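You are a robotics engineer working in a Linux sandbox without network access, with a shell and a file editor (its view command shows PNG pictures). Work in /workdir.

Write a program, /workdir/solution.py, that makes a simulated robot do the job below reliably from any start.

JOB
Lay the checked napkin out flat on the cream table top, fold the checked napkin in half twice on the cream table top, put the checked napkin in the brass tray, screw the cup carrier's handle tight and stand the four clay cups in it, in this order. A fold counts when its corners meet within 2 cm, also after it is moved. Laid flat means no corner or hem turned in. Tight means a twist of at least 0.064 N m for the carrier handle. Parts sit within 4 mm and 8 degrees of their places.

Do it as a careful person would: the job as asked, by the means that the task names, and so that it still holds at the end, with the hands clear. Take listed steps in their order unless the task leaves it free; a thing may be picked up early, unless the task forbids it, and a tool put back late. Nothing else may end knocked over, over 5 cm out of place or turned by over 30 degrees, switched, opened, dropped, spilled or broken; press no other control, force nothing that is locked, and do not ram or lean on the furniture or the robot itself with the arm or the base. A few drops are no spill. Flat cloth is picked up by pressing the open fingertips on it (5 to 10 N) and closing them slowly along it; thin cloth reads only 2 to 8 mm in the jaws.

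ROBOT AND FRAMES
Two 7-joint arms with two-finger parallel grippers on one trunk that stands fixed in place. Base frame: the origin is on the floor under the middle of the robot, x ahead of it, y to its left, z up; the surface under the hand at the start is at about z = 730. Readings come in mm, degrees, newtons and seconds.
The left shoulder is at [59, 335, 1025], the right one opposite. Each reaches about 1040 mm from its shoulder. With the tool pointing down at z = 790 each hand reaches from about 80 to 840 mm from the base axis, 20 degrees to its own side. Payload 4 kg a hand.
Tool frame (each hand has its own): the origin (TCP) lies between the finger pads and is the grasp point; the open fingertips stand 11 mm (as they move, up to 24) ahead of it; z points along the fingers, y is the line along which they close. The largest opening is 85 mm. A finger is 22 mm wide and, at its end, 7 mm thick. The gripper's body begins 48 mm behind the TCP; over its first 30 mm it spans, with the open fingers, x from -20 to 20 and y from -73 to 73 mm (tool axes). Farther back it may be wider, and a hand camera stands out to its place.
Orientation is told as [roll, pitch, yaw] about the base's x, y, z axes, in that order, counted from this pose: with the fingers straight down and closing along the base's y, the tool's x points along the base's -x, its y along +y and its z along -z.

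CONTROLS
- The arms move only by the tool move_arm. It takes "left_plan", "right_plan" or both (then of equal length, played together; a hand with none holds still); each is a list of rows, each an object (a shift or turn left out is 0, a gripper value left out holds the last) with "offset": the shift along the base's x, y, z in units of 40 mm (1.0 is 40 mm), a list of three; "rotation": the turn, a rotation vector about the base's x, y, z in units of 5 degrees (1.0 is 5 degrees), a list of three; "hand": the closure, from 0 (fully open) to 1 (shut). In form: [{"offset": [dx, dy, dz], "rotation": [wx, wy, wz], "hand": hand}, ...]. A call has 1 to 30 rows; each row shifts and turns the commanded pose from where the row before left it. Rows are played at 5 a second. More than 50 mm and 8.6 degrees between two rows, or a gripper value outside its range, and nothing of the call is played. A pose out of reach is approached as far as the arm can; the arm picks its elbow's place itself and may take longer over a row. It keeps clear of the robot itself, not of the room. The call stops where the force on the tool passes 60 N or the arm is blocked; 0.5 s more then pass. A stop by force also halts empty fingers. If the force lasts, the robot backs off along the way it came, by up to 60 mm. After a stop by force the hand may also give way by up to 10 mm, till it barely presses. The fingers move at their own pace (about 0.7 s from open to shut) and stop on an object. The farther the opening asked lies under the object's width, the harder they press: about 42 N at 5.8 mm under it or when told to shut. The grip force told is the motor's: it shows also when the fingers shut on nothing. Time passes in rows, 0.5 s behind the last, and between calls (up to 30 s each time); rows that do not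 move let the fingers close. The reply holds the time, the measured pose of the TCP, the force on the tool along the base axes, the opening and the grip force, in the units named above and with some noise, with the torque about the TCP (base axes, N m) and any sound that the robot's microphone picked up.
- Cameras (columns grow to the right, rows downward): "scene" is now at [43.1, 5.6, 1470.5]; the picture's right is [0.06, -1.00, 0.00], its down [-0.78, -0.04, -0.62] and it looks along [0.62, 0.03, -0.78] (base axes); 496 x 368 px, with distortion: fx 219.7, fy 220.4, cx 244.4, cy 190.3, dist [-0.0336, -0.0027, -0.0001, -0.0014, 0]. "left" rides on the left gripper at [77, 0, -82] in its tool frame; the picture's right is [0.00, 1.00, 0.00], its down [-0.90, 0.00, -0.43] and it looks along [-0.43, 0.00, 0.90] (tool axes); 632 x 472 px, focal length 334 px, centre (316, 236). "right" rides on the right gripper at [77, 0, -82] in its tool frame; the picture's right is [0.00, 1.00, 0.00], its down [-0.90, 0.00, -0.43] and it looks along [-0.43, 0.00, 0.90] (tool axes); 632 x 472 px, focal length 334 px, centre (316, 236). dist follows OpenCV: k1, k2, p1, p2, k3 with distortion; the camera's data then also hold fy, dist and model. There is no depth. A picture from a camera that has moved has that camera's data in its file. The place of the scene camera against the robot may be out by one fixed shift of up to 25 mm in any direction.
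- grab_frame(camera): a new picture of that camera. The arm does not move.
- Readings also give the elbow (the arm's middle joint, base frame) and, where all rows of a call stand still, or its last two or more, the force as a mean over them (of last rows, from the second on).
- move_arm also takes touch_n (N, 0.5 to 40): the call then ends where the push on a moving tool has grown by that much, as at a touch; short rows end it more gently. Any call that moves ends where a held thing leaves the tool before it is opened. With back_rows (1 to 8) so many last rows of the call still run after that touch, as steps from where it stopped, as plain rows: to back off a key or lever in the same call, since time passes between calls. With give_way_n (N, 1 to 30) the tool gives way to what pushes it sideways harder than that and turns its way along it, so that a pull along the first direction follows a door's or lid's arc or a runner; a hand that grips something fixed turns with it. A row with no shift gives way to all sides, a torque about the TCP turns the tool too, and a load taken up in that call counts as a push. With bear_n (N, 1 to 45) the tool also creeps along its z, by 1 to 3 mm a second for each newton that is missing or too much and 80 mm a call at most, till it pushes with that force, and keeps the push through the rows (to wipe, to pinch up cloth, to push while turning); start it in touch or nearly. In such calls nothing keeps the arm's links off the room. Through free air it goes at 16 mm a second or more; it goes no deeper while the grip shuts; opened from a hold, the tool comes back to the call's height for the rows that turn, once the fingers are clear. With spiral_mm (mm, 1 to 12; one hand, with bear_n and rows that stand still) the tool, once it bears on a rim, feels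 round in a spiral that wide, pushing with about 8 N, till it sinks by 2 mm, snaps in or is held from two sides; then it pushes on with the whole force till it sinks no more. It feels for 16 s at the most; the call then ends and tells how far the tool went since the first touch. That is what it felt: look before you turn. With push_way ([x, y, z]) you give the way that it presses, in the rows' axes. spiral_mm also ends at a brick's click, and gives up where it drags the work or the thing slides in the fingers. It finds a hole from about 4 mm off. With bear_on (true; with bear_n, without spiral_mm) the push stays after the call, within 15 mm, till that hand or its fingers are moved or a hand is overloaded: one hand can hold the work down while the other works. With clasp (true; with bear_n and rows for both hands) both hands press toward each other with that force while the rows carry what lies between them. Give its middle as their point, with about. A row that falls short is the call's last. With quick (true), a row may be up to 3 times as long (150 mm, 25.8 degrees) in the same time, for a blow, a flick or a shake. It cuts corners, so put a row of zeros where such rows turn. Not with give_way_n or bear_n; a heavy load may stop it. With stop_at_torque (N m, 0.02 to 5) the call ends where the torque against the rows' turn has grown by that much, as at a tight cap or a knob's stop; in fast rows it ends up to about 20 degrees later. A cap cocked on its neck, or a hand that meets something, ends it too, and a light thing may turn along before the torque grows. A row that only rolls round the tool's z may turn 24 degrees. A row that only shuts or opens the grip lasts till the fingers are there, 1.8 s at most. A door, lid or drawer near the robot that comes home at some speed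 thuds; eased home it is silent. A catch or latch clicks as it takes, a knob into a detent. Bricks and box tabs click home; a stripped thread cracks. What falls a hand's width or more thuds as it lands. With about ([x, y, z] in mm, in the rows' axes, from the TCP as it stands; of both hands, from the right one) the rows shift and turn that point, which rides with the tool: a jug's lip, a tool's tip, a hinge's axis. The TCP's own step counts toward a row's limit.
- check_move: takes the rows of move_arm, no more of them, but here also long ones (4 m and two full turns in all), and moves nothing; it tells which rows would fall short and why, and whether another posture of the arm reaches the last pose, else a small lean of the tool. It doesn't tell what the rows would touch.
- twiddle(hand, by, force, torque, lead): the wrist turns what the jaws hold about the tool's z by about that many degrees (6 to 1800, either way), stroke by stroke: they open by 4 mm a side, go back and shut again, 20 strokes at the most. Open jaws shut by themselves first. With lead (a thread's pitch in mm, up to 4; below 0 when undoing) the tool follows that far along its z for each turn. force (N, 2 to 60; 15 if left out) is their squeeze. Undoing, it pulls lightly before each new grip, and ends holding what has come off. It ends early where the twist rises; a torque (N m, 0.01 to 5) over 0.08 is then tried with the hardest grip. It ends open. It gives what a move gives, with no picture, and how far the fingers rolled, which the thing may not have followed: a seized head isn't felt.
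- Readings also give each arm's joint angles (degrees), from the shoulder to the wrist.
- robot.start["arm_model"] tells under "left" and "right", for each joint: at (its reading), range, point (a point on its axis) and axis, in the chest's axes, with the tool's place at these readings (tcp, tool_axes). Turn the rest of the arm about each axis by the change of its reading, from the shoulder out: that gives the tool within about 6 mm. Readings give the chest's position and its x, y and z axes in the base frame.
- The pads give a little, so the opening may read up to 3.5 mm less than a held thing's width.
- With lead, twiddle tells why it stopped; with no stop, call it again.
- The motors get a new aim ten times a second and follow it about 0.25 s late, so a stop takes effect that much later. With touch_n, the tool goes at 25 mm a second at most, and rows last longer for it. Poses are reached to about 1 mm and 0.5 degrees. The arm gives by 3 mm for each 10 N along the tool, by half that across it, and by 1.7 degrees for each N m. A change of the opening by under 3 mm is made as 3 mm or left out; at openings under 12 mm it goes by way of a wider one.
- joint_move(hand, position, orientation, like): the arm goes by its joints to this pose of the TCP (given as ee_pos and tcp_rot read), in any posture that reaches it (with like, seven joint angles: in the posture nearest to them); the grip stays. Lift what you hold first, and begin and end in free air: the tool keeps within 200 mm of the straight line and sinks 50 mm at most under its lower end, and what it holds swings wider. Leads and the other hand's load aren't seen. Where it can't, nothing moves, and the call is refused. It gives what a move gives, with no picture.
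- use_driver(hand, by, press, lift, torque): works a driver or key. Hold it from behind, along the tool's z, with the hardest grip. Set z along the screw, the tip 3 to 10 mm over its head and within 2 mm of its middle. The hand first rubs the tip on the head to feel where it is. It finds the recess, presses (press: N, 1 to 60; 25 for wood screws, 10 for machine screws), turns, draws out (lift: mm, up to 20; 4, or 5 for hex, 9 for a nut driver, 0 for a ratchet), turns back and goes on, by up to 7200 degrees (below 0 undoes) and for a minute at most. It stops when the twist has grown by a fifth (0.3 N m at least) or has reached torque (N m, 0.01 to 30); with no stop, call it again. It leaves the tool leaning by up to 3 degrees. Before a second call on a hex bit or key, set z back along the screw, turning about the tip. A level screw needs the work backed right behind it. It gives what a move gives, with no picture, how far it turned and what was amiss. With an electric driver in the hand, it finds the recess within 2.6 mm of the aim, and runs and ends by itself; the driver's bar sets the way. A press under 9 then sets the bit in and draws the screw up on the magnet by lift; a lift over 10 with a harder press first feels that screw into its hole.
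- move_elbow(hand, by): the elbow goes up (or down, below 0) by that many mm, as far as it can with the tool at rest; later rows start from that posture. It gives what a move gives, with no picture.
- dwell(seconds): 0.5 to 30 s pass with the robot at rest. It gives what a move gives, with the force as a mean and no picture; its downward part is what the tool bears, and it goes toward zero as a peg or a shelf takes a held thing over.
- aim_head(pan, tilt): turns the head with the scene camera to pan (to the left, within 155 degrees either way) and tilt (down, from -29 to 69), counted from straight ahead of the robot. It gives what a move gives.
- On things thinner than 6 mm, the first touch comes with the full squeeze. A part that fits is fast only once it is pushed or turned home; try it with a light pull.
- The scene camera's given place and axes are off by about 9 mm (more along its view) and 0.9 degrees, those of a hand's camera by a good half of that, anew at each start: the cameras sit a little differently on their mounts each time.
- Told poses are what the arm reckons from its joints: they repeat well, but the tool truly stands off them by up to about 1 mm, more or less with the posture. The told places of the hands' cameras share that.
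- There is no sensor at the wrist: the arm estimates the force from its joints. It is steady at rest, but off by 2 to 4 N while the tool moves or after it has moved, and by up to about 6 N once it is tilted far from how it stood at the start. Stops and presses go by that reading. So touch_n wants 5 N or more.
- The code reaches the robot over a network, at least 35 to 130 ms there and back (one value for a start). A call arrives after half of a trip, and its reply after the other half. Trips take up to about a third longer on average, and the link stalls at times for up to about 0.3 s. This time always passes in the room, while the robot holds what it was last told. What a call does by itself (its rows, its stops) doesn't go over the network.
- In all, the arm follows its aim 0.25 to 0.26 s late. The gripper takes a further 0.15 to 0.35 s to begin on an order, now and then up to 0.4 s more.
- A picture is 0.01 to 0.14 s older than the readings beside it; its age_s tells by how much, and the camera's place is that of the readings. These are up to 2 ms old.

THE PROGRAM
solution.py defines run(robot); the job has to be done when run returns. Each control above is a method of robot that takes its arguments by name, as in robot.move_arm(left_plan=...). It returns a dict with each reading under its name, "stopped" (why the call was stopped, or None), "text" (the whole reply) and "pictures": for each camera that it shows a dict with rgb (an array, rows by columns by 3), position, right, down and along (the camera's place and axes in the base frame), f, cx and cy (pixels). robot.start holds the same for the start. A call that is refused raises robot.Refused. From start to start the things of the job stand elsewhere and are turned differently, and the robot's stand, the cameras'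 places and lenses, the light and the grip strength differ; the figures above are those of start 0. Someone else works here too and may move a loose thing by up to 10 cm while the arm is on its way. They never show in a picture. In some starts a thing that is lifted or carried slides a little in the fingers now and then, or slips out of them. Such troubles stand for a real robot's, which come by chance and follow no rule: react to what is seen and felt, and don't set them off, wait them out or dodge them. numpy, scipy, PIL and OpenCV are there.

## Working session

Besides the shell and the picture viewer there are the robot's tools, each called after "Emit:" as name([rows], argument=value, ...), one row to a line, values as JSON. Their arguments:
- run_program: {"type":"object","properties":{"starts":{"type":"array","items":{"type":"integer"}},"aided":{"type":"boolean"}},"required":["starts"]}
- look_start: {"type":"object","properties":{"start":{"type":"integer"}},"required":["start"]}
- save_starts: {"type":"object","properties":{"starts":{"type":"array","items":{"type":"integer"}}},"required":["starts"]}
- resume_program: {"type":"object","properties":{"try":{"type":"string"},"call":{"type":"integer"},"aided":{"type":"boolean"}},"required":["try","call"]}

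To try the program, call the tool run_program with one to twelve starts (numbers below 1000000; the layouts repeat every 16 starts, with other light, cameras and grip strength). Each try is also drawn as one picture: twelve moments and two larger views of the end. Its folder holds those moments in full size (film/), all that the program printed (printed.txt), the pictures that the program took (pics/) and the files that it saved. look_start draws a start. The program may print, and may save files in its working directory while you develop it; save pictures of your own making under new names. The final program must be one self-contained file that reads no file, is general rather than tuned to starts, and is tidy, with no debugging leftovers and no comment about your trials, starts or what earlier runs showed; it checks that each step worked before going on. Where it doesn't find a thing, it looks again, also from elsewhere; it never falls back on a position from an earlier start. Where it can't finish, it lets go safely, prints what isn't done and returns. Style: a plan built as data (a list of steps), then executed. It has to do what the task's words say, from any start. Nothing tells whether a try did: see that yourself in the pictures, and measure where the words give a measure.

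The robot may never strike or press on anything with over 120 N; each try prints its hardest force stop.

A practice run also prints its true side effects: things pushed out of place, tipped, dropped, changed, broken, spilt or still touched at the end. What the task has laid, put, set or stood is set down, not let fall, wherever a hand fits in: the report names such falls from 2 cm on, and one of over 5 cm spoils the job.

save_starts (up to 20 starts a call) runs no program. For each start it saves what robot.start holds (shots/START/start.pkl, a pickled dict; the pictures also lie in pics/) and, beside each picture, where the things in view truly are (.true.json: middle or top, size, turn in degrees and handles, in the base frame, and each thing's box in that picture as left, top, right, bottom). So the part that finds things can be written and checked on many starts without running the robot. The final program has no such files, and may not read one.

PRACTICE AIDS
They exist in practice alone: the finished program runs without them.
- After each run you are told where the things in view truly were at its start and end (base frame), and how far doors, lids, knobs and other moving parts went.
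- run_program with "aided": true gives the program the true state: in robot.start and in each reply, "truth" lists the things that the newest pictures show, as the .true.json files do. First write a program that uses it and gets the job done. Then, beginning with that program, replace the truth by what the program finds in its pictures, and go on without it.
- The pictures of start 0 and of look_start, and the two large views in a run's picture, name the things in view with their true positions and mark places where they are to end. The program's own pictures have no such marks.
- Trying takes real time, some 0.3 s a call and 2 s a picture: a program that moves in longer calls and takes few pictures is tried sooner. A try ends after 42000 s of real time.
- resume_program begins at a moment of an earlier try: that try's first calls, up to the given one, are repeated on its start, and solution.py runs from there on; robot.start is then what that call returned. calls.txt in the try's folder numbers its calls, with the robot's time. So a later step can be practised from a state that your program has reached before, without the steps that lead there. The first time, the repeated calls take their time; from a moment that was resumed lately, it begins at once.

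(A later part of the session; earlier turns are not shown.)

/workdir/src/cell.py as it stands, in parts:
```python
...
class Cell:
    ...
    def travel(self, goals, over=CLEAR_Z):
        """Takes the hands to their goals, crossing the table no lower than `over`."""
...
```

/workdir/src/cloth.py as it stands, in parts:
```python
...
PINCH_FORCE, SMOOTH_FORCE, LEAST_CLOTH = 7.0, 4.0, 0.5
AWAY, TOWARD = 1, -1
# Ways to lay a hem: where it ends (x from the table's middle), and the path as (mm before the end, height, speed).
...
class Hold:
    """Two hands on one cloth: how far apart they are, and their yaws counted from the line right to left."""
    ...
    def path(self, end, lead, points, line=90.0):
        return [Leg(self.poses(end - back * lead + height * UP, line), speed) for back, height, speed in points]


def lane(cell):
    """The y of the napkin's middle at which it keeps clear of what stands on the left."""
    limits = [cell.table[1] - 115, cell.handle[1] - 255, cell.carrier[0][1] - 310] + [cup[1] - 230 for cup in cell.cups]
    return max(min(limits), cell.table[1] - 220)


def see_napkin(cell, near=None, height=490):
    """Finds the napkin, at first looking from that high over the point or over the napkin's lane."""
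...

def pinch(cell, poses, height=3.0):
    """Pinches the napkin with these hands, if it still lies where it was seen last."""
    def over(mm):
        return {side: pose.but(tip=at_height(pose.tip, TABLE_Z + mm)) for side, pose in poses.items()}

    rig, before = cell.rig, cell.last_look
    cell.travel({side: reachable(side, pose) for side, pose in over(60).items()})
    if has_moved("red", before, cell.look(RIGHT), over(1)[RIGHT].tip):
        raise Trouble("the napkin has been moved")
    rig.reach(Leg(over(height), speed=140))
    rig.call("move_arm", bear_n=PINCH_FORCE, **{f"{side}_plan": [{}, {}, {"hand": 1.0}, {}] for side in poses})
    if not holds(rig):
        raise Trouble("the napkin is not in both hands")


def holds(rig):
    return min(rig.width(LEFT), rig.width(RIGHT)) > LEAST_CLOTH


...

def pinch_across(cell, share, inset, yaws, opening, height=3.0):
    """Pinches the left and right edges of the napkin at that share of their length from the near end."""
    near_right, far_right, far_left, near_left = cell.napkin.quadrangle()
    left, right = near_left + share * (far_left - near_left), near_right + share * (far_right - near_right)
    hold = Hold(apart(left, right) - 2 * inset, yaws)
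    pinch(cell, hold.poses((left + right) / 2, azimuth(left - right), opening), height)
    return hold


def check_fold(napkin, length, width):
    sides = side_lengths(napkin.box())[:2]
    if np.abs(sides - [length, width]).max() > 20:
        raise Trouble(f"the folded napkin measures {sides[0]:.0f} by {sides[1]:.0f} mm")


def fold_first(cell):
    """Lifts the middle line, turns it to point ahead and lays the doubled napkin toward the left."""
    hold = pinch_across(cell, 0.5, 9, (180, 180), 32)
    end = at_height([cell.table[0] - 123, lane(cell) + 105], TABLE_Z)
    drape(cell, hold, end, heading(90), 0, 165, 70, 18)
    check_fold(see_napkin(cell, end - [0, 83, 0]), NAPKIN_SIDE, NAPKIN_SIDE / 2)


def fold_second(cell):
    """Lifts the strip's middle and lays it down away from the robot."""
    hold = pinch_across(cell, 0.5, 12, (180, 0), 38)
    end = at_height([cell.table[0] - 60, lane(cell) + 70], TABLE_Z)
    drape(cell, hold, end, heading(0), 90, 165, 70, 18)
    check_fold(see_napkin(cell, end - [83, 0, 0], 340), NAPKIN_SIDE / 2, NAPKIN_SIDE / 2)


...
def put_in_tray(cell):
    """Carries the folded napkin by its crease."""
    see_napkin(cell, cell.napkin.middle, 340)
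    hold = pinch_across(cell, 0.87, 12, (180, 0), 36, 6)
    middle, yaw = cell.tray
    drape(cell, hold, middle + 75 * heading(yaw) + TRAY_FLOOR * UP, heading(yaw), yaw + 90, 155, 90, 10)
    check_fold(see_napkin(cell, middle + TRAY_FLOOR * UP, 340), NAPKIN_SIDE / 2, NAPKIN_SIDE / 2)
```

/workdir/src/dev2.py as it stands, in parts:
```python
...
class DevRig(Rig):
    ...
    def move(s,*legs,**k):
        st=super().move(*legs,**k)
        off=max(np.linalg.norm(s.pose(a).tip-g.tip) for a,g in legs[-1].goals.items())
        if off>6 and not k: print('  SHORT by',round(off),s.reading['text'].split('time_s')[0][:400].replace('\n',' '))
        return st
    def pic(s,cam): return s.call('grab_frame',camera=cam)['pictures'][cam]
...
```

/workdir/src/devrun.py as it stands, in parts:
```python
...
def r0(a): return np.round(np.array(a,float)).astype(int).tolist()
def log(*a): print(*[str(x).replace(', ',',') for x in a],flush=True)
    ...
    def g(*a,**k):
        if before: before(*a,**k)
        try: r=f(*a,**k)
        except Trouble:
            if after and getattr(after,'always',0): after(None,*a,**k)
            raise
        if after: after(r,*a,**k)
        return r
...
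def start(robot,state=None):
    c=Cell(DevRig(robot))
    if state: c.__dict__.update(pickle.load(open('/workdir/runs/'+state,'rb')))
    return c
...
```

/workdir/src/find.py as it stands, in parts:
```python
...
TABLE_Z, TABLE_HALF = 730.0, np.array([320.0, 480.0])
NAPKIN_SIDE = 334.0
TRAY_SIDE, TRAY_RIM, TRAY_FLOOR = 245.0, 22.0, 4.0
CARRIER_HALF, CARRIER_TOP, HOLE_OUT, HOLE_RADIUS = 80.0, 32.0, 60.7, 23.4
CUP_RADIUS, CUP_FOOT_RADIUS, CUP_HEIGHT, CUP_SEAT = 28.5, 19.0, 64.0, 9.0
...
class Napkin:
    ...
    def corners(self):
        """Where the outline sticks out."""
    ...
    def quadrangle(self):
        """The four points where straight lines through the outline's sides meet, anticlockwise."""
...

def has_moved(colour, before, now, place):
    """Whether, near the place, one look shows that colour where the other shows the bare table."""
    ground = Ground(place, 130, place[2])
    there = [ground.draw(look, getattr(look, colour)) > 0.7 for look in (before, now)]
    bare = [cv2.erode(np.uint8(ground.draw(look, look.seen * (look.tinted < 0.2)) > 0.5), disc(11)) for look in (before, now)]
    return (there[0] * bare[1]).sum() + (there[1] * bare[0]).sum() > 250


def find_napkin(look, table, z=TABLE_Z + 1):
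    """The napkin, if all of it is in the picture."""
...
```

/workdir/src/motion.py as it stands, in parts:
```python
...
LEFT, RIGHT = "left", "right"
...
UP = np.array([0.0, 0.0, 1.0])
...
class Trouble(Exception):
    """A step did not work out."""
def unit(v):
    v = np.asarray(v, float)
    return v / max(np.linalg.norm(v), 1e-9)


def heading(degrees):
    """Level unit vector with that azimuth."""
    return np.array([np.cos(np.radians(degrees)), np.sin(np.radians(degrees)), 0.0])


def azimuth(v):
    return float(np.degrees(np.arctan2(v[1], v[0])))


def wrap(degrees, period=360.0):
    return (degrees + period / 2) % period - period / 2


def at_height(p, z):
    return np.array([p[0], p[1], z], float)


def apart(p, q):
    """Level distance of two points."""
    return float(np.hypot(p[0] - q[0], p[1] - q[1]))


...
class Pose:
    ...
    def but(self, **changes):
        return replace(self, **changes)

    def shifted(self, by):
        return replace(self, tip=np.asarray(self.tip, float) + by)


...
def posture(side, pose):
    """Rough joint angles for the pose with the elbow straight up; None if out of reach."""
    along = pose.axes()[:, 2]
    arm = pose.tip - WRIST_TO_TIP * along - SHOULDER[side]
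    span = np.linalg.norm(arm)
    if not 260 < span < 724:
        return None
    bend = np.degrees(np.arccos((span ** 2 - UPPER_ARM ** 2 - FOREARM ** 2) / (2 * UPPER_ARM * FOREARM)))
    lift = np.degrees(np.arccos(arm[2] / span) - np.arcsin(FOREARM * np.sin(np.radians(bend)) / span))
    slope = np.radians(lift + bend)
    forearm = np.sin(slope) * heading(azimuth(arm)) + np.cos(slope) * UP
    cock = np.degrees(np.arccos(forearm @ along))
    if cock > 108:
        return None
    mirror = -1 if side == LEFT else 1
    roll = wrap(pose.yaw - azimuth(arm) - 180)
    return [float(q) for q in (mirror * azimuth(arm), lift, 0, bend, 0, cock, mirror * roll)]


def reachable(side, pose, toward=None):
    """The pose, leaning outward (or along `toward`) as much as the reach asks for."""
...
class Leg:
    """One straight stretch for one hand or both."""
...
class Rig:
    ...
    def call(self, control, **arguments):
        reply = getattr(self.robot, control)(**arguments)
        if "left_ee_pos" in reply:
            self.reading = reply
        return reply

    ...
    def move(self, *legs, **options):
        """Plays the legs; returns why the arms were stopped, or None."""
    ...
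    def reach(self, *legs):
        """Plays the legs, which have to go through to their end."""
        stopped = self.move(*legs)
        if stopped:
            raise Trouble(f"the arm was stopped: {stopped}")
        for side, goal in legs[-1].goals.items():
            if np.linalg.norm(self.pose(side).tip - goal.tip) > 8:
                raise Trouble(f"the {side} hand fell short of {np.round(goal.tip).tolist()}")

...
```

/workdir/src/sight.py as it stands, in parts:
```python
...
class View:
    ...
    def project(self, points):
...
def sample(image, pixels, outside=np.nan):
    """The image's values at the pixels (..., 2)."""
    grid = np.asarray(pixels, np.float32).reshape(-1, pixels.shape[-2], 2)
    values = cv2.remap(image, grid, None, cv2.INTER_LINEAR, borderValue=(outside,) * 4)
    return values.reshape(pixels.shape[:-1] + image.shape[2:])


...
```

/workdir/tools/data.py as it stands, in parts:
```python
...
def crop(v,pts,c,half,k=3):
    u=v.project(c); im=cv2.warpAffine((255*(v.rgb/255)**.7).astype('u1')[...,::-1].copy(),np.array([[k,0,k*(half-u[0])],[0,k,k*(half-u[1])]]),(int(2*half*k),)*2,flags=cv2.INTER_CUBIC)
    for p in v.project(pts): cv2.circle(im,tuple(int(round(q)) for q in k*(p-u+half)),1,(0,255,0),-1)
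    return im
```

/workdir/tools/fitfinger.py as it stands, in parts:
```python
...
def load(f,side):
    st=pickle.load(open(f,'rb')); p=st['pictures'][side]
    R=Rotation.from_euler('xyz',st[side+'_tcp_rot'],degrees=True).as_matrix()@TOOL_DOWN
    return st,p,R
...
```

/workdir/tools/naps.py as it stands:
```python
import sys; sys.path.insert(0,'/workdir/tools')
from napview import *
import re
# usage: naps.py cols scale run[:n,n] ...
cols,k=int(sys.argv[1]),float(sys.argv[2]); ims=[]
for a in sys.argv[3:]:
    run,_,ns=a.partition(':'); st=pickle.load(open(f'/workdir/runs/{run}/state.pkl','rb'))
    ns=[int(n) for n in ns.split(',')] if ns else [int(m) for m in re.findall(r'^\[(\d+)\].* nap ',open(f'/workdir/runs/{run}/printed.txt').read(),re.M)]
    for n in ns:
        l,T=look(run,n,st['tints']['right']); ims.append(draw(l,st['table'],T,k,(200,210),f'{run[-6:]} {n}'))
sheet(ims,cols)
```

```bash
cd /workdir
python3 - <<'E'
s=open('src/find.py').read()
s=s.replace("NAPKIN_SIDE = 334.0\n","NAPKIN_SIDE = 334.0\nSTRIPE_PERIOD, STRIPE_OFF_MIDDLE = 29.8, 4.25   # the middle stripe misses the napkin's middle\n")
s=s.replace('''def has_moved(''','''def to_stripe(look, point, way):
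    """How far it is from the point, along the way, to the middle of the nearest white stripe."""
    steps = np.arange(-30, 30) + 0.5
    band = point + 2 * UP + steps[:, None] * way + steps[18:42, None, None] * np.cross(UP, way)
    pixels = look.project(band)
    seen = sample(look.seen, pixels, 0)
    profile = sample(look.red, pixels, 0).sum(0) / (seen.sum(0) + 1e-3)
    wave = (profile.mean() - profile) @ np.exp(2j * np.pi * steps / STRIPE_PERIOD)
    return float(np.angle(wave) * STRIPE_PERIOD / (2 * np.pi))


def cloth_middle(look, corners, inset):
    """Where the cloth is halved between its near and far edge, that far inside its left edge
    (or its right one, below 0). Counting by the stripes leaves wrinkles out of account."""
    near_right, far_right, far_left, near_left = corners
    margins = 0.0
    for share in (0.55, 0.7, 0.85):
        near, far = near_right + share * (near_left - near_right), far_right + share * (far_left - far_right)
        way = unit(far - near)
        margins += to_stripe(look, far - 48 * way, -way) - to_stripe(look, near + 48 * way, way)
    near, far = (near_left, far_left) if inset > 0 else (near_right, far_right)
    way, beyond = unit(far - near), np.sign(margins) * STRIPE_OFF_MIDDLE
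    middle = (near + far) / 2 - inset * np.cross(UP, way)
    return middle + (to_stripe(look, middle - beyond * way, way)) * way


def has_moved(''')
open('src/find.py','w').write(s)
s=open('src/motion.py').read()
s=s.replace("260 < span < 724","260 < span < 714")
s=s.replace('''        stopped = self.move(*legs)
        if stopped:
            raise Trouble(f"the arm was stopped: {stopped}")
        for side, goal in legs[-1].goals.items():
            if np.linalg.norm(self.pose(side).tip - goal.tip) > 8:''','''        stopped = self.move(*legs)
        if stopped:
            raise Trouble(f"the arm was stopped: {stopped}")
        for side, goal in legs[-1].goals.items():
            if np.linalg.norm(self.pose(side).tip - goal.tip) > 12:''')
open('src/motion.py','w').write(s)
s=open('src/dev2.py').read()
s=s.replace("if off>6 and not k: print('  SHORT by',round(off),s.reading['text'].split('time_s')[0][:400].replace('\\n',' '))","if off>10 and not k: print('  SHORT by',round(off),[l[:300] for l in s.reading['text'].split('\\n') if not l.startswith(('left_','right_','chest','head','time_s','truth'))][:3],[np.round(s.pose(a).tip).tolist() for a in(LEFT,RIGHT)],s.reading['left_joint angles'])")
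open('src/dev2.py','w').write(s)

s=open('src/cloth.py').read()
a=s.index('def pinch(cell'); b=s.index('def holds')
s=s[:a]+'''def pinch(cell, poses, height=3.0, way=None):
    """Pinches the napkin with these hands, if it still lies where it was seen last. With a way,
    each hand first checks by its own camera where the stripes across that way are."""
    def over(mm):
        return {side: pose.but(tip=at_height(pose.tip, TABLE_Z + mm)) for side, pose in poses.items()}

    rig, before = cell.rig, cell.last_look
    cell.travel({side: reachable(side, pose) for side, pose in over(60).items()})
    for side, inward in ((RIGHT, 1),) if way is None else ((RIGHT, 1), (LEFT, -1)):
        look, pose = cell.look(side), over(1)[side]
        if has_moved("red", before, look, pose.tip):
            raise Trouble("the napkin has been moved")
        if way is not None:
            spot = pose.tip + 8 * inward * np.cross(UP, way)
            shift = wrap(to_stripe(look, spot, way) - to_stripe(before, spot, way), STRIPE_PERIOD)
            poses = {**poses, side: pose.shifted(np.clip(shift, -4, 4) * way)}
            print("   shift", side, round(shift, 1))
    rig.reach(Leg(over(height), speed=140))
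    rig.call("move_arm", bear_n=PINCH_FORCE, **{f"{side}_plan": [{}, {}, {"hand": 1.0}, {}] for side in poses})
    if not holds(rig):
        raise Trouble("the napkin is not in both hands")


'''+s[b:]
a=s.index('def pinch_across'); b=s.index('def check_fold')
s=s[:a]+'''def pinch_across(cell, left, right, yaws, opening, height=3.0):
    """Pinches the napkin at two points, with the jaws closing across the line between them."""
    hold, line = Hold(apart(left, right), yaws), azimuth(left - right)
    pinch(cell, hold.poses((left + right) / 2, line, opening), height, heading(line - 90))
    return hold


'''+s[b:]
s=s.replace('''    hold = pinch_across(cell, 0.5, 9, (180, 180), 32)
''','''    left, right = (cloth_middle(cell.last_look, cell.napkin.quadrangle(), inset) for inset in (17, -17))
    across = unit(left - right)
    ahead = FOLD_ALLOWANCES[0] * np.cross(across, UP)
    hold = pinch_across(cell, left + 8 * across + ahead, right - 8 * across + ahead, (180, 180), 32)
''')
s=s.replace('''    hold = pinch_across(cell, 0.5, 12, (180, 0), 38)
''','''    corners = cell.napkin.quadrangle()
    along = unit(corners[2] - corners[3])
    across = np.cross(UP, along)
    left = cloth_middle(cell.last_look, corners, 17) + 5 * across - FOLD_ALLOWANCES[1] * along
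    width = (corners[2:] - corners[:2]).mean(0) @ across
    hold = pinch_across(cell, left, left - (width - 24) * across, (180, 0), 38)
''')
s=s.replace('''    see_napkin(cell, cell.napkin.middle, 340)
    hold = pinch_across(cell, 0.87, 12, (180, 0), 36, 6)
''','''    _, right, left, _ = see_napkin(cell, cell.napkin.middle, 340).quadrangle()
    across = unit(left - right)
    inside = 21 * np.cross(UP, across)
    hold = pinch_across(cell, left - 12 * across + inside, right + 12 * across + inside, (180, 0), 36, 6)
''')
s=s.replace("middle + 75 * heading(yaw)","middle + 62 * heading(yaw)")
s=s.replace("AWAY, TOWARD = 1, -1","FOLD_ALLOWANCES = (2.0, 3.0)    # the trailing half comes out longer, so it is taken shorter\nAWAY, TOWARD = 1, -1")
open('src/cloth.py','w').write(s)
E
cat > /tmp/t.py <<'E'
import sys; sys.path.insert(0,'/workdir/tools')
from napview import *
for run,n,h in(('027_start4',47,49),('027_start4',37,0),('026_start3',54,0),('026_start7',42,0),('027_start4',56,58),('027_start4',72,74)):
    st=pickle.load(open(f'runs/{run}/state.pkl','rb')); l,T=look(run,n,st['tints']['right']); nap=find_napkin(l,st['table']); q=nap.quadrangle()
    a,b=cloth_middle(l,q,17),cloth_middle(l,q,-17); print(run,n,(a-(q[2]+q[3])/2).round(1),(b-(q[0]+q[1])/2).round(1))
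    if h:
        m,_=look(run,h,st['tints']['right']); w=unit(q[1]-q[0]); print('   ',to_stripe(l,b,w),to_stripe(m,b,w))
E
python3 /tmp/t.py; ls runs/027_start4/states
cat > solution.py <<'E'
import sys; sys.path.insert(0,'/workdir/src')
from devrun import *
def run(robot):
    c=start(robot)
    def lay_flat(c): cloth.lay_flat(c,4)
    steps(c,calibrate,survey,park_tray,lay_flat,fold_first,fold_second,fetch_tray,put_in_tray)
E
```

```text
027_start4 47 [  3.9 -16.9   0. ] [ 1.4 17.1  0. ]
    -4.160060105735284 -3.4823132881154306
027_start4 37 [ -0.8 -17.1   0. ] [-10.   16.7   0. ]
026_start3 54 [  3.4 -17.    0. ] [ 2.2 17.1  0. ]
026_start7 42 [  2.7 -17.2   0. ] [ 5.3 16.9  0. ]
027_start4 56 [ -0.3 -17.    0. ] [ 3.3 17.   0. ]
    -4.142892335386473 -3.73911823372553
027_start4 72 [-13.9 -17.    0. ] [-10.7  17.    0. ]
    4.408228461708277 3.9749961498985558
000.pkl
008.pkl
014.pkl
016.pkl
027.pkl
037.pkl
047.pkl
056.pkl
064.pkl
070.pkl
072.pkl
080.pkl
086.pkl
```

Emit:
run_program(starts=[0,5], aided=true)

```text
start 0: the program ran to its end; ended at 67 s after 34 calls; force stops 0; side effects: none; picture: runs/028_start0/film.png
truly, at the start (base frame, mm): checked napkin middle [735.0, -14.0, 744.0], its own corners [[762.0, 96.0, 731.0], [695.0, 4.0, 730.0], [736.0, -142.0, 731.0], [808.0, 0.0, 731.0]], 18% lying open; cream table top top [720.0, 10.0, 730.0], turned -90.0 degrees; tea tray top [664.0, -310.0, 734.0], turned -96.0 degrees; cup carrier middle [507.0, 379.0, 753.0], turned -86.0 degrees; clay tea cup middle [649.0, 368.0, 762.0], turned -130.0 degrees; clay tea cup middle [615.0, 230.0, 762.0], turned 62.0 degrees; clay tea cup middle [718.0, 152.0, 762.0], turned 53.0 degrees; clay tea cup middle [741.0, 395.0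, 762.0], turned -174.0 degrees; carrier handle middle [739.0, 289.0, 793.0], turned -99.0 degrees; brass tray middle [664.0, -310.0, 741.0], turned -96.0 degrees
truly, at the end (base frame, mm): checked napkin middle [735.0, -14.0, 744.0], its own corners [[762.0, 96.0, 731.0], [695.0, 4.0, 730.0], [736.0, -142.0, 731.0], [808.0, 0.0, 731.0]], 18% lying open; cream table top top [720.0, 10.0, 730.0], turned -90.0 degrees; tea tray top [901.0, -335.0, 734.0], turned -90.0 degrees; cup carrier middle [507.0, 379.0, 753.0], turned -86.0 degrees; clay tea cup middle [649.0, 368.0, 762.0], turned -130.0 degrees; clay tea cup middle [615.0, 230.0, 762.0], turned 62.0 degrees; clay tea cup middle [718.0, 152.0, 762.0], turned 53.0 degrees; clay tea cup middle [741.0, 395.0, 762.0], turned -174.0 degrees; carrier handle middle [739.0, 289.0, 793.0], turned -99.0 degrees; carrier leaflet middle [921.0, 254.0, 863.0], turned -89.0 degrees
truly, parts that move: microwave turntable turns from 0 (shut) to 90 (open) degrees: 0 at the start, 0 to 0 on the way, 0 at the end; microwave door turns from 0 (shut) to 100 (open) degrees: 0 at the start, 0 to 0 on the way, 0 at the end
[728.0, 99.0, 926.0], [785.0, -110.0, 915.0]] [33.9, 55.0, 16.2, 41.5, 7.8, 76.3, -71.7]
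   pinch l[30,70] y230 l24 w29.4 f0 r[66,-120] y149 l14 w30.4 f0
Taking the napkin again: the left hand fell short of [748.0, 80.0, 790.0].
[22] t=47 rt=116 nap 0.17 sides[105,190,102,228] blunt[25,1,16,7] box[117,230] | 0.18 [[44,86,1],[-23,-6,0],[18,-152,1],[90,-10,1]] gaps[106,113,114,152,159,239]
  SHORT by 140 ['left hand out of reach, approached as far as the arm can: row 7 (row 7: the arm would meet the other arm; short by 33.0 mm and 6.0 degrees)', "left joints allow a turn about the tool's z of: [260.0, -110.0]", "right joints allow a turn about the tool's z of: [130.0, -240.0]"] [[727.0, 101.0, 926.0], [784.0, -111.0, 915.0]] [33.7, 54.9, 15.9, 41.6, 8.0, 76.5, -70.9]
   pinch l[30,70] y230 l24 w30.1 f0 r[66,-120] y149 l14 w30.1 f0
Taking the napkin again: the left hand fell short of [748.0, 80.0, 790.0].
[26] t=53 rt=134 nap 0.17 sides[104,187,101,229] blunt[24,1,14,7] box[117,229] | 0.18 [[44,86,1],[-23,-6,0],[18,-152,1],[90,-10,1]] gaps[106,113,114,152,159,239]
  SHORT by 136 ['left hand out of reach, approached as far as the arm can: row 7 (row 7: the arm would meet the other arm; short by 28.0 mm and 5.0 degrees)', "left joints allow a turn about the tool's z of: [260.0, -100.0]", "right joints allow a turn about the tool's z of: [130.0, -240.0]"] [[730.0, 97.0, 924.0], [785.0, -110.0, 915.0]] [31.7, 55.3, 8.7, 41.0, 14.6, 76.5, -74.5]
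   pinch l[30,70] y229 l24 w30.7 f0 r[66,-120] y149 l14 w30.4 f0
Taking the napkin again: the left hand fell short of [748.0, 80.0, 790.0].
[30] t=60 rt=149 nap 0.17 sides[105,188,101,229] blunt[25,2,15,7] box[117,229] | 0.18 [[44,86,1],[-23,-6,0],[18,-152,1],[90,-10,1]] gaps[106,113,114,152,159,239]
  SHORT by 132 ['left hand out of reach, approached as far as the arm can: row 7 (row 7: the arm would meet the other arm; short by 19.0 mm and 4.0 degrees)', "left joints allow a turn about the tool's z of: [260.0, -100.0]", "right joints allow a turn about the tool's z of: [130.0, -230.0]"] [[737.0, 91.0, 921.0], [785.0, -111.0, 914.0]] [33.3, 57.3, 13.2, 37.5, 11.2, 77.9, -75.5]
   pinch l[31,69] y230 l24 w30.1 f0 r[66,-120] y150 l12 w29.4 f0
Taking the napkin again: the left hand fell short of [749.0, 79.0, 790.0].
[34] t=67 rt=166 nap 0.17 sides[105,189,101,230] blunt[26,2,15,7] box[117,229] | 0.18 [[44,86,1],[-23,-6,0],[18,-152,1],[90,-10,1]] gaps[106,113,114,152,159,239]
TROUBLE in lay_flat the napkin does not lie flat

start 5: the program ran to its end; ended at 208 s after 83 calls; force stops 0; side effects: none; picture: runs/028_start5/film.png
truly, at the start (base frame, mm): checked napkin middle [591.0, 26.0, 743.0], its own corners [[674.0, 103.0, 731.0], [572.0, 64.0, 730.0], [510.0, -72.0, 731.0], [663.0, 1.0, 731.0]], 19% lying open; cream table top top [670.0, 10.0, 730.0], turned -90.0 degrees; tea tray top [553.0, -305.0, 734.0], turned -97.0 degrees; cup carrier middle [472.0, 278.0, 753.0], turned -4.0 degrees; clay tea cup middle [576.0, 436.0, 762.0], turned -90.0 degrees; clay tea cup middle [611.0, 355.0, 762.0], turned -97.0 degrees; clay tea cup middle [716.0, 370.0, 762.0], turned 75.0 degrees; clay tea cup middle [613.0, 161.0, 762.0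], turned 115.0 degrees; carrier handle middle [733.0, 250.0, 793.0], turned -86.0 degrees; brass tray middle [553.0, -305.0, 741.0], turned -97.0 degrees; carrier leaflet middle [872.0, 225.0, 863.0], turned -90.0 degrees
truly, at the end (base frame, mm): checked napkin middle [634.0, -265.0, 738.0], its own corners [[524.0, -314.0, 739.0], [544.0, -337.0, 737.0], [547.0, -338.0, 737.0], [564.0, -351.0, 739.0]], 26% lying open; cream table top top [670.0, 10.0, 730.0], turned -90.0 degrees; tea tray top [629.0, -269.0, 734.0], turned -90.0 degrees; cup carrier middle [472.0, 278.0, 753.0], turned -4.0 degrees; clay tea cup middle [576.0, 436.0, 762.0], turned -90.0 degrees; clay tea cup middle [611.0, 355.0, 762.0], turned -97.0 degrees; clay tea cup middle [716.0, 370.0, 762.0], turned 75.0 degrees; clay tea cup middle [613.0, 161.0, 762.0], turned 115.0 degrees; carrier handle middle [733.0, 250.0, 793.0], turned -86.0 degrees; brass tray middle [629.0, -269.0, 741.0], turned -90.0 degrees; carrier leaflet middle [872.0, 225.0, 863.0], turned -90.0 degrees; microwave door middle [628.0, -704.0, 1051.0], turned to 0.0 degrees (shut 0.0, open 100.0)
truly, parts that move: microwave turntable turns from 0 (shut) to 90 (open) degrees: 0 at the start, 0 to 0 on the way, 0 at the end; microwave door turns from 0 (shut) to 100 (open) degrees: 0 at the start, 0 to 0 on the way, 0 at the end
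[0] t=0 rt=1 done calibrate
[8] t=22 rt=54 done survey
[14] t=34 rt=84 done park_tray
[16] t=37 rt=95 nap 0.18 sides[118,174,94,221] blunt[24,6,4,7] box[128,226] | 0.19 [[5,90,1],[-97,51,0],[-159,-85,1],[-6,-12,1]] gaps[103,109,111,149,170,240]
   pinch l[-15,88] y166 l12 w2.1 f34 r[-90,-81] y117 l0 w2.8 f4
   laid 1 span 327
[27] t=66 rt=375 nap 0.41 sides[97,407,217,254] blunt[13,23,18,2] box[187,392] | 0.42 [[48,66,1],[-140,-32,1],[-11,-335,1],[-38,-235,1]] gaps[104,212,227,313,329,405]
   pinch l[-122,-38] y156 l0 w1.8 f34 r[-6,-311] y255 l0 w2.4 f4
   laid -1 span 295
[37] t=94 rt=626 nap 0.93 sides[316,327,323,323] blunt[1,4,6,0] box[325,334] | 0.93 [[28,57,6],[-298,43,7],[-293,-286,9],[31,-266,1]] gaps[323,325,326,329,451,470]
   pinch l[14,46] y221 l0 w2.4 f5 r[16,-249] y137 l0 w1.8 f33
   laid 1 span 296
[47] t=120 rt=902 nap 0.95 sides[320,325,324,334] blunt[2,1,1,2] box[329,335] | 0.96 [[53,42,9],[-276,42,8],[-276,-294,6],[55,-286,3]] gaps[328,329,331,336,466,470]
[47] t=120 rt=902 done lay_flat
   shift right -0.1
   shift left 0.0
   pinch l[-107,35] y270 l0 w5.9 f33 r[-107,-277] y270 l0 w2.1 f34
[57] t=142 rt=1090 nap 0.49 sides[338,165,334,163] blunt[4,8,2,7] box[341,167] | 0.5 [[47,-153,9],[41,-161,1],[-298,-160,1],[-288,-162,5]] gaps[11,13,329,335,339,345]
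[57] t=142 rt=1090 done fold_first
   shift right 0.6
   shift left 0.1
   pinch l[-130,-7] y270 l0 w2.4 f34 r[-129,-147] y90 l0 w2.4 f34
[66] t=163 rt=1270 nap 0.25 sides[176,164,164,168] blunt[9,1,0,5] box[176,171] | 0.26 [[-209,-125,1],[-216,-120,5],[-220,-119,6],[-201,-130,8]] gaps[4,9,12,13,18,22]
[66] t=163 rt=1270 done fold_second
[72] t=176 rt=1304 done fetch_tray
[74] t=180 rt=1315 nap 0.25 sides[176,164,164,168] blunt[9,0,0,5] box[176,172] | 0.26 [[-209,-125,1],[-216,-120,5],[-220,-119,6],[-201,-130,8]] gaps[4,9,12,13,18,22]
   shift right 0.1
   shift left -0.7
   pinch l[-65,27] y270 l0 w2.8 f32 r[-65,-113] y90 l0 w3.5 f10
[83] t=208 rt=1776 nap 0.25 sides[182,164,158,178] blunt[28,0,4,1] box[181,182] | 0.26 [[-145,-327,9],[-125,-350,7],[-122,-351,7],[-105,-364,9]] gaps[3,21,24,31,33,54]
[83] t=208 rt=1776 done put_in_tray
```

```bash
cd /workdir
python3 tools/naps.py 4 1.15 028_start5:47,57,66,83; ls runs/028_start5/film runs/028_start5/shots; tail -12 runs/028_start5/calls.txt
```

```text
runs/028_start5/film:
00_0s.png
01_18s.png
02_30s.png
03_55s.png
04_71s.png
05_88s.png
06_105s.png
07_120s.png
08_137s.png
09_170s.png
10_191s.png
11_208s.png

runs/028_start5/shots:
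004_right.pkl
006_left.pkl
008_left.pkl
010_right.pkl
012_right.pkl
016_right.pkl
018_right.pkl
027_right.pkl
029_right.pkl
037_right.pkl
039_right.pkl
047_right.pkl
049_right.pkl
050_left.pkl
057_right.pkl
059_right.pkl
060_left.pkl
066_right.pkl
068_right.pkl
070_right.pkl
074_right.pkl
076_right.pkl
077_left.pkl
083_right.pkl
72 176.2 s move_arm
73 179.8 s move_arm
74 179.9 s grab_frame
75 183.7 s move_arm
76 183.8 s grab_frame
77 183.9 s grab_frame
78 185.1 s move_arm
79 191.3 s move_arm
80 192.7 s move_arm
81 203.7 s move_arm
82 207.5 s move_arm
83 207.6 s grab_frame
```

View /workdir/viz/a.png

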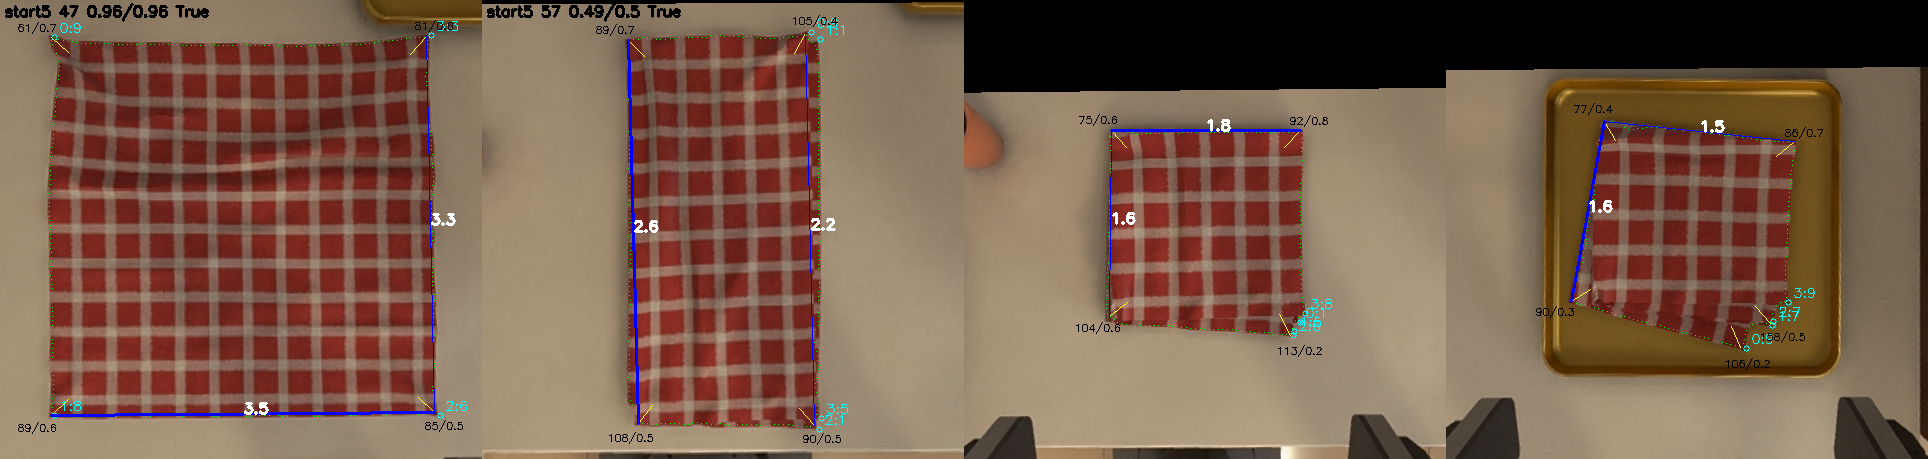

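```bash
cd /workdir
cat > src/exp2.py <<'E'
from devrun import *
def runno(): return int(os.getcwd().split('/')[-1].split('_')[0])
def phase(c,tag,cam='scene',lead=0):
    d=c.rig; d.pic(cam); l,r=d.pose(LEFT).tip,d.pose(RIGHT).tip; m=at_height((l+r)/2,730)
    k=d.corners(); g=sorted(r0([np.linalg.norm(a-b) for a,b in combinations(k,2)]))
    log(f"  [{d.n}] rt{time.time()-d.t0:.0f} {tag} z{l[2]-730:.0f} w{d.width(LEFT)}/{d.width(RIGHT)}",r0(k-m),g[-1] if g[-1]<100 else '')
def strip_points(c,allow=3,inl=12,inr=12):
    corners=c.napkin.quadrangle(); along=unit(corners[2]-corners[3]); across=np.cross(UP,along)
    left=cloth_middle(c.last_look,corners,17)+(17-inl)*across-allow*along
    width=(corners[2:]-corners[:2]).mean(0)@across
    return left,left-(width-inl-inr)*across
def do_pinch(c,poses,force=7,height=3,rows=None):
    over=lambda mm:{s:p.but(tip=at_height(p.tip,730+mm)) for s,p in poses.items()}
    c.travel(over(60)); c.rig.reach(Leg(over(height),speed=140))
    c.rig.call('move_arm',bear_n=force,**{f'{s}_plan':rows or [{},{},{'hand':1.},{}] for s in poses})
E
cat > solution.py <<'E'
import sys; sys.path.insert(0,'/workdir/src')
from exp2 import *
V=[dict(op=38,f=7),dict(op=24,f=7),dict(op=38,f=15),dict(op=56,f=7)]
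def run(robot):
    c=start(robot,'028_start5/states/057.pkl'); d=c.rig; v=V[(runno()-29)%len(V)]; log(v)
    c.napkin=find_napkin(c.look(RIGHT),c.table,732)
    left,right=strip_points(c); hold=Hold(apart(left,right),(180,0)); line=azimuth(left-right); mid=(left+right)/2
    log('  before',r0(d.corners()-mid))
    do_pinch(c,hold.poses(mid,line,v['op']),v['f']); d.pic(RIGHT); phase(c,'pinched')
    d.reach(Leg(hold.poses(at_height(mid,770),line),speed=200)); d.pic(RIGHT); d.pic(LEFT)
    end=at_height([c.table[0]-60,lane(c)+70],730); lead=heading(0); hang,drag,nudge=165,70,18
    d.reach(Leg(hold.poses(at_height(mid,890),line),speed=200),*hold.path(end,lead,[(hang+drag,hang+30,240)])); phase(c,'hang')
    d.reach(*hold.path(end,lead,[(hang+drag,hang,100),(.75*hang,.72*hang,200),(45,30,200),(0,7,110)])); phase(c,'laid')
    d.reach(Leg(hold.poses(end+7*UP,90,22),rows=2),Leg(hold.poses(end+7*UP),rows=2),Leg(hold.poses(end+60*UP))); phase(c,'released',RIGHT)
    cloth.see_napkin(c,end-[83,0,0],340)
E
```

```text
(no output)
```

Emit:
resume_program(try="028_start5", call=57, aided=true)

```text
start 5: the program ran to its end; ended at 166 s after 17 calls; force stops 0; side effects: none; picture: runs/029_start5/film.png
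truly, at the start (base frame, mm): checked napkin middle [591.0, 26.0, 743.0], its own corners [[674.0, 103.0, 731.0], [572.0, 64.0, 730.0], [510.0, -72.0, 731.0], [663.0, 1.0, 731.0]], 19% lying open; cream table top top [670.0, 10.0, 730.0], turned -90.0 degrees; tea tray top [553.0, -305.0, 734.0], turned -97.0 degrees; cup carrier middle [472.0, 278.0, 753.0], turned -4.0 degrees; clay tea cup middle [576.0, 436.0, 762.0], turned -90.0 degrees; clay tea cup middle [611.0, 355.0, 762.0], turned -97.0 degrees; clay tea cup middle [716.0, 370.0, 762.0], turned 75.0 degrees; clay tea cup middle [613.0, 161.0, 762.0], turned 115.0 degrees; carrier handle middle [733.0, 250.0, 793.0], turned -86.0 degrees; brass tray middle [553.0, -305.0, 741.0], turned -97.0 degrees; carrier leaflet middle [872.0, 225.0, 863.0], turned -90.0 degrees
truly, at the end (base frame, mm): checked napkin middle [539.0, -32.0, 733.0], its own corners [[456.0, -109.0, 731.0], [450.0, -107.0, 735.0], [449.0, -110.0, 736.0], [468.0, -120.0, 738.0]], 26% lying open; cream table top top [670.0, 10.0, 730.0], turned -90.0 degrees; tea tray top [853.0, -336.0, 734.0], turned -90.0 degrees; cup carrier middle [472.0, 278.0, 753.0], turned -4.0 degrees; clay tea cup middle [576.0, 436.0, 762.0], turned -90.0 degrees; clay tea cup middle [611.0, 355.0, 762.0], turned -97.0 degrees; clay tea cup middle [716.0, 370.0, 762.0], turned 75.0 degrees; clay tea cup middle [613.0, 161.0, 762.0], turned 115.0 degrees; carrier handle middle [733.0, 250.0, 793.0], turned -86.0 degrees; carrier leaflet middle [872.0, 225.0, 863.0], turned -90.0 degrees
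truly, parts that move: microwave turntable turns from 0 (shut) to 90 (open) degrees: 0 at the start, 0 to 0 on the way, 0 at the end; microwave door turns from 0 (shut) to 100 (open) degrees: 0 at the start, 0 to 0 on the way, 0 at the end
{'op': 38,'f': 7}
  before [[177,-76,9],[171,-84,1],[-168,-83,1],[-158,-85,5]]
  [6] rt104 pinched z2 w2.8/2.8 [[158,-73,9],[157,-77,1],[-157,-80,1],[-141,-86,5]] 
  [11] rt166 hang z195 w2.8/2.4 [[22,-74,37],[11,-75,34],[3,-78,34],[-3,-89,53]] 33
  [13] rt210 laid z7 w2.8/2.8 [[-153,-77,1],[-159,-75,5],[-160,-78,6],[-141,-88,8]] 22
  [15] rt228 released z59 w22.0/22.8 [[-152,-77,1],[-158,-75,5],[-159,-78,6],[-140,-88,8]] 22
[17] t=166 rt=236 nap 0.26 sides[174,164,166,173] blunt[8,2,1,6] box[176,177] | 0.26 [[-213,-122,1],[-219,-120,5],[-220,-123,6],[-201,-133,8]] gaps[3,7,9,18,22,22]
```

Emit:
resume_program(try="028_start5", call=57, aided=true)

```text
start 5: the program ran to its end; ended at 168 s after 17 calls; force stops 0; side effects: none; picture: runs/030_start5/film.png
truly, at the start (base frame, mm): checked napkin middle [591.0, 26.0, 743.0], its own corners [[674.0, 103.0, 731.0], [572.0, 64.0, 730.0], [510.0, -72.0, 731.0], [663.0, 1.0, 731.0]], 19% lying open; cream table top top [670.0, 10.0, 730.0], turned -90.0 degrees; tea tray top [553.0, -305.0, 734.0], turned -97.0 degrees; cup carrier middle [472.0, 278.0, 753.0], turned -4.0 degrees; clay tea cup middle [576.0, 436.0, 762.0], turned -90.0 degrees; clay tea cup middle [611.0, 355.0, 762.0], turned -97.0 degrees; clay tea cup middle [716.0, 370.0, 762.0], turned 75.0 degrees; clay tea cup middle [613.0, 161.0, 762.0], turned 115.0 degrees; carrier handle middle [733.0, 250.0, 793.0], turned -86.0 degrees; brass tray middle [553.0, -305.0, 741.0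], turned -97.0 degrees; carrier leaflet middle [872.0, 225.0, 863.0], turned -90.0 degrees
truly, at the end (base frame, mm): checked napkin middle [534.0, -37.0, 734.0], its own corners [[452.0, -113.0, 731.0], [450.0, -116.0, 734.0], [450.0, -121.0, 734.0], [460.0, -124.0, 737.0]], 26% lying open; cream table top top [670.0, 10.0, 730.0], turned -90.0 degrees; tea tray top [853.0, -336.0, 734.0], turned -90.0 degrees; cup carrier middle [472.0, 278.0, 753.0], turned -4.0 degrees; clay tea cup middle [576.0, 436.0, 762.0], turned -90.0 degrees; clay tea cup middle [611.0, 355.0, 762.0], turned -97.0 degrees; clay tea cup middle [716.0, 370.0, 762.0], turned 75.0 degrees; clay tea cup middle [613.0, 161.0, 762.0], turned 115.0 degrees; carrier handle middle [733.0, 250.0, 793.0], turned -86.0 degrees; carrier leaflet middle [872.0, 225.0, 863.0], turned -90.0 degrees
{'op': 24,'f': 7}
  before [[176,-76,9],[170,-84,1],[-169,-83,1],[-159,-85,5]]
  [6] rt126 pinched z2 w2.4/2.1 [[166,-75,7],[161,-83,1],[-159,-87,1],[-149,-88,5]] 
  [11] rt258 hang z196 w2.4/2.1 [[10,-79,31],[0,-85,33],[-12,-87,32],[-18,-90,47]] 34
  [13] rt363 laid z8 w2.4/2.1 [[-156,-81,1],[-158,-84,4],[-158,-89,4],[-148,-92,7]] 15
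  [15] rt381 released z59 w22.4/22.0 [[-157,-81,1],[-159,-84,4],[-159,-89,4],[-149,-92,7]] 15
[17] t=168 rt=389 nap 0.25 sides[165,166,171,171] blunt[2,3,2,5] box[172,175] | 0.26 [[-217,-126,1],[-219,-129,4],[-219,-134,4],[-209,-137,7]] gaps[5,5,9,11,13,15]
```

Emit:
resume_program(try="028_start5", call=57, aided=true)

```text
start 5: the program crashed; ended at 156 s after 7 calls; force stops 0; side effects: tea napkin is still touched; picture: runs/031_start5/film.png
truly, at the start (base frame, mm): checked napkin middle [591.0, 26.0, 743.0], its own corners [[674.0, 103.0, 731.0], [572.0, 64.0, 730.0], [510.0, -72.0, 731.0], [663.0, 1.0, 731.0]], 19% lying open; cream table top top [670.0, 10.0, 730.0], turned -90.0 degrees; tea tray top [553.0, -305.0, 734.0], turned -97.0 degrees; cup carrier middle [472.0, 278.0, 753.0], turned -4.0 degrees; clay tea cup middle [576.0, 436.0, 762.0], turned -90.0 degrees; clay tea cup middle [611.0, 355.0, 762.0], turned -97.0 degrees; clay tea cup middle [716.0, 370.0, 762.0], turned 75.0 degrees; clay tea cup middle [613.0, 161.0, 762.0], turned 115.0 degrees; carrier handle middle [733.0, 250.0, 793.0], turned -86.0 degrees; brass tray middle [553.0, -305.0, 741.0], turned -97.0 degrees; carrier leaflet middle [872.0, 225.0, 863.0], turned -90.0 degrees
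truly, at the end (base frame, mm): checked napkin middle [540.0, -65.0, 738.0], its own corners [[689.0, -137.0, 740.0], [688.0, -141.0, 731.0], [390.0, -146.0, 731.0], [406.0, -152.0, 735.0]], 43% lying open; tea tray top [853.0, -336.0, 734.0], turned -90.0 degrees; cup carrier middle [472.0, 278.0, 753.0], turned -4.0 degrees; clay tea cup middle [576.0, 436.0, 762.0], turned -90.0 degrees; clay tea cup middle [611.0, 355.0, 762.0], turned -97.0 degrees; clay tea cup middle [716.0, 370.0, 762.0], turned 75.0 degrees; clay tea cup middle [613.0, 161.0, 762.0], turned 115.0 degrees; carrier handle middle [733.0, 250.0, 793.0], turned -86.0 degrees; brass tray middle [853.0, -336.0, 741.0], turned -90.0 degrees; carrier leaflet middle [872.0, 225.0, 863.0], turned -90.0 degrees
{'op': 38,'f': 15}
  before [[176,-76,9],[170,-84,1],[-169,-83,1],[-159,-85,5]]
  [6] rt126 pinched z2 w3.5/3.1 [[159,-75,8],[158,-80,1],[-157,-79,1],[-141,-85,5]] 
  SHORT by 12 ["left joints allow a turn about the tool's z of: [340.0, -90.0]", "right joints allow a turn about the tool's z of: [110.0, -340.0]"] [[537.0, 8.0, 758.0], [537.0, -136.0, 760.0]] [39.8, 52.0, 10.9, 76.2, -10.5, 53.5, -116.5]
Traceback (most recent call last):
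  File "solution.py", line 10, in run
    d.reach(Leg(hold.poses(at_height(mid,770),line),speed=200)); d.pic(RIGHT); d.pic(LEFT)
    ~~~~~~~^^^^^^^^^^^^^^^^^^^^^^^^^^^^^^^^^^^^^^^^^^^^^^^^^^^^
  File "/workdir/src/motion.py", line 227, in reach
    raise Trouble(f"the {side} hand fell short of {np.round(goal.tip).tolist()}")
motion.Trouble: the left hand fell short of [540.0, 6.0, 770.0]
```

```bash
cd /workdir; ls runs | tail -4; cat > tools/shots.py <<'E'
import sys,glob,pickle,cv2,numpy as np
# usage: shots.py cols width [crop=x0,y0,x1,y1] run:n,n ...
cols,w=int(sys.argv[1]),int(sys.argv[2]); ims=[]; crop=None
for a in sys.argv[3:]:
    if a.startswith('crop='): crop=[int(v) for v in a[5:].split(',')]; continue
    run,_,ns=a.partition(':'); run=glob.glob(f'/workdir/runs/{run}*')[0]
    for f in ([glob.glob(f'{run}/shots/{int(n):03d}_*')[0] for n in ns.split(',')] if ns else sorted(glob.glob(run+'/shots/*'))):
        im=pickle.load(open(f,'rb'))['pic']['rgb'][...,::-1]
        if crop: im=im[crop[1]:crop[3],crop[0]:crop[2]]
        h=int(w*im.shape[0]/im.shape[1]) if not ims else ims[0].shape[0]
        im=cv2.resize((255*(im/255)**.8).astype('u1'),(w,h),interpolation=cv2.INTER_CUBIC if w>im.shape[1] else cv2.INTER_AREA)
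        cv2.putText(im,run.split('/')[-1][:3]+' '+f.split('/')[-1][:-4],(4,14),0,.45,(0,255,255),1); ims.append(im)
while len(ims)%cols: ims.append(ims[0]*0)
cv2.imwrite('/workdir/viz/a.png',np.vstack([np.hstack(ims[i:i+cols]) for i in range(0,len(ims),cols)]))
E
python3 tools/shots.py 4 400 crop=130,170,500,472 029:5,8,9,15 030:5,8,9,15 031:5,8,9,15
```

```text
028_start5
029_start5
030_start5
031_start5Traceback (most recent call last):
  File "/workdir/tools/shots.py", line 7, in <module>
    for f in ([glob.glob(f'{run}/shots/{int(n):03d}_*')[0] for n in ns.split(',')] if ns else sorted(glob.glob(run+'/shots/*'))):
               ~~~~~~~~~~~~~~~~~~~~~~~~~~~~~~~~~~~~~~~~^^^
IndexError: list index out of range
```

View /workdir/viz/a.png

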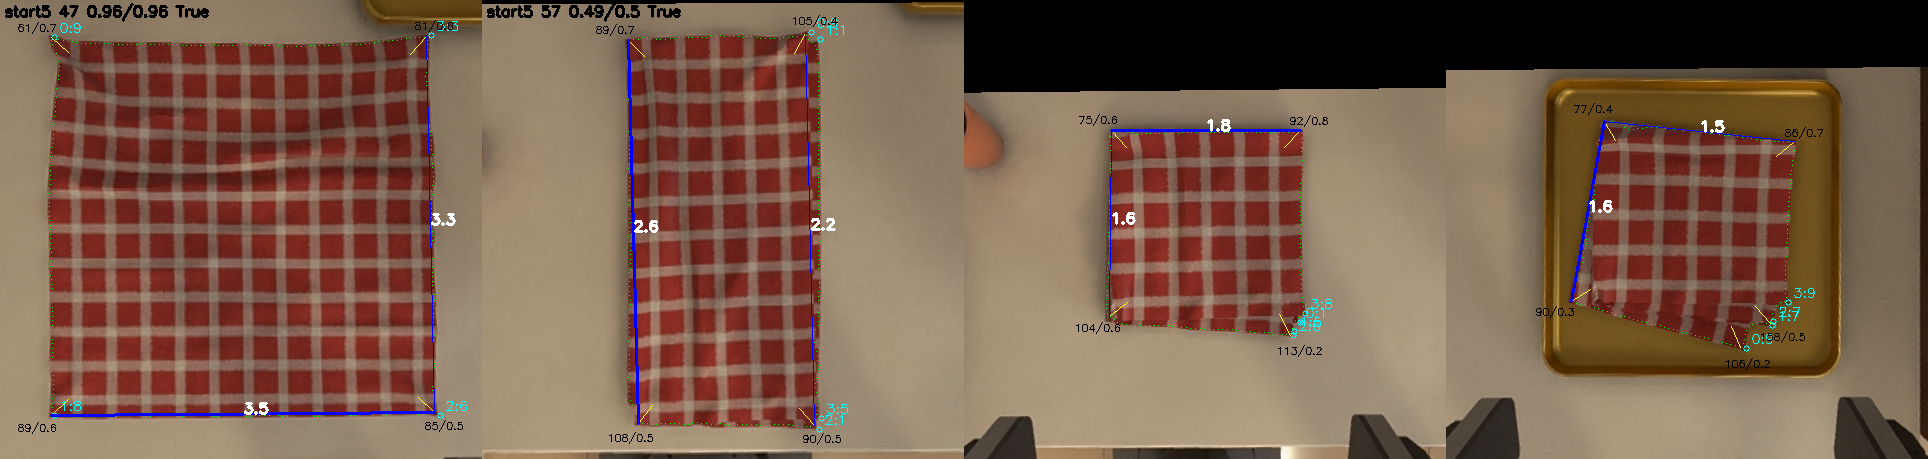

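```bash
cd /workdir
python3 tools/shots.py 4 470 crop=130,170,500,472 029:5,8,9,15 030:5,8,9,15
```

```text
(no output)
```

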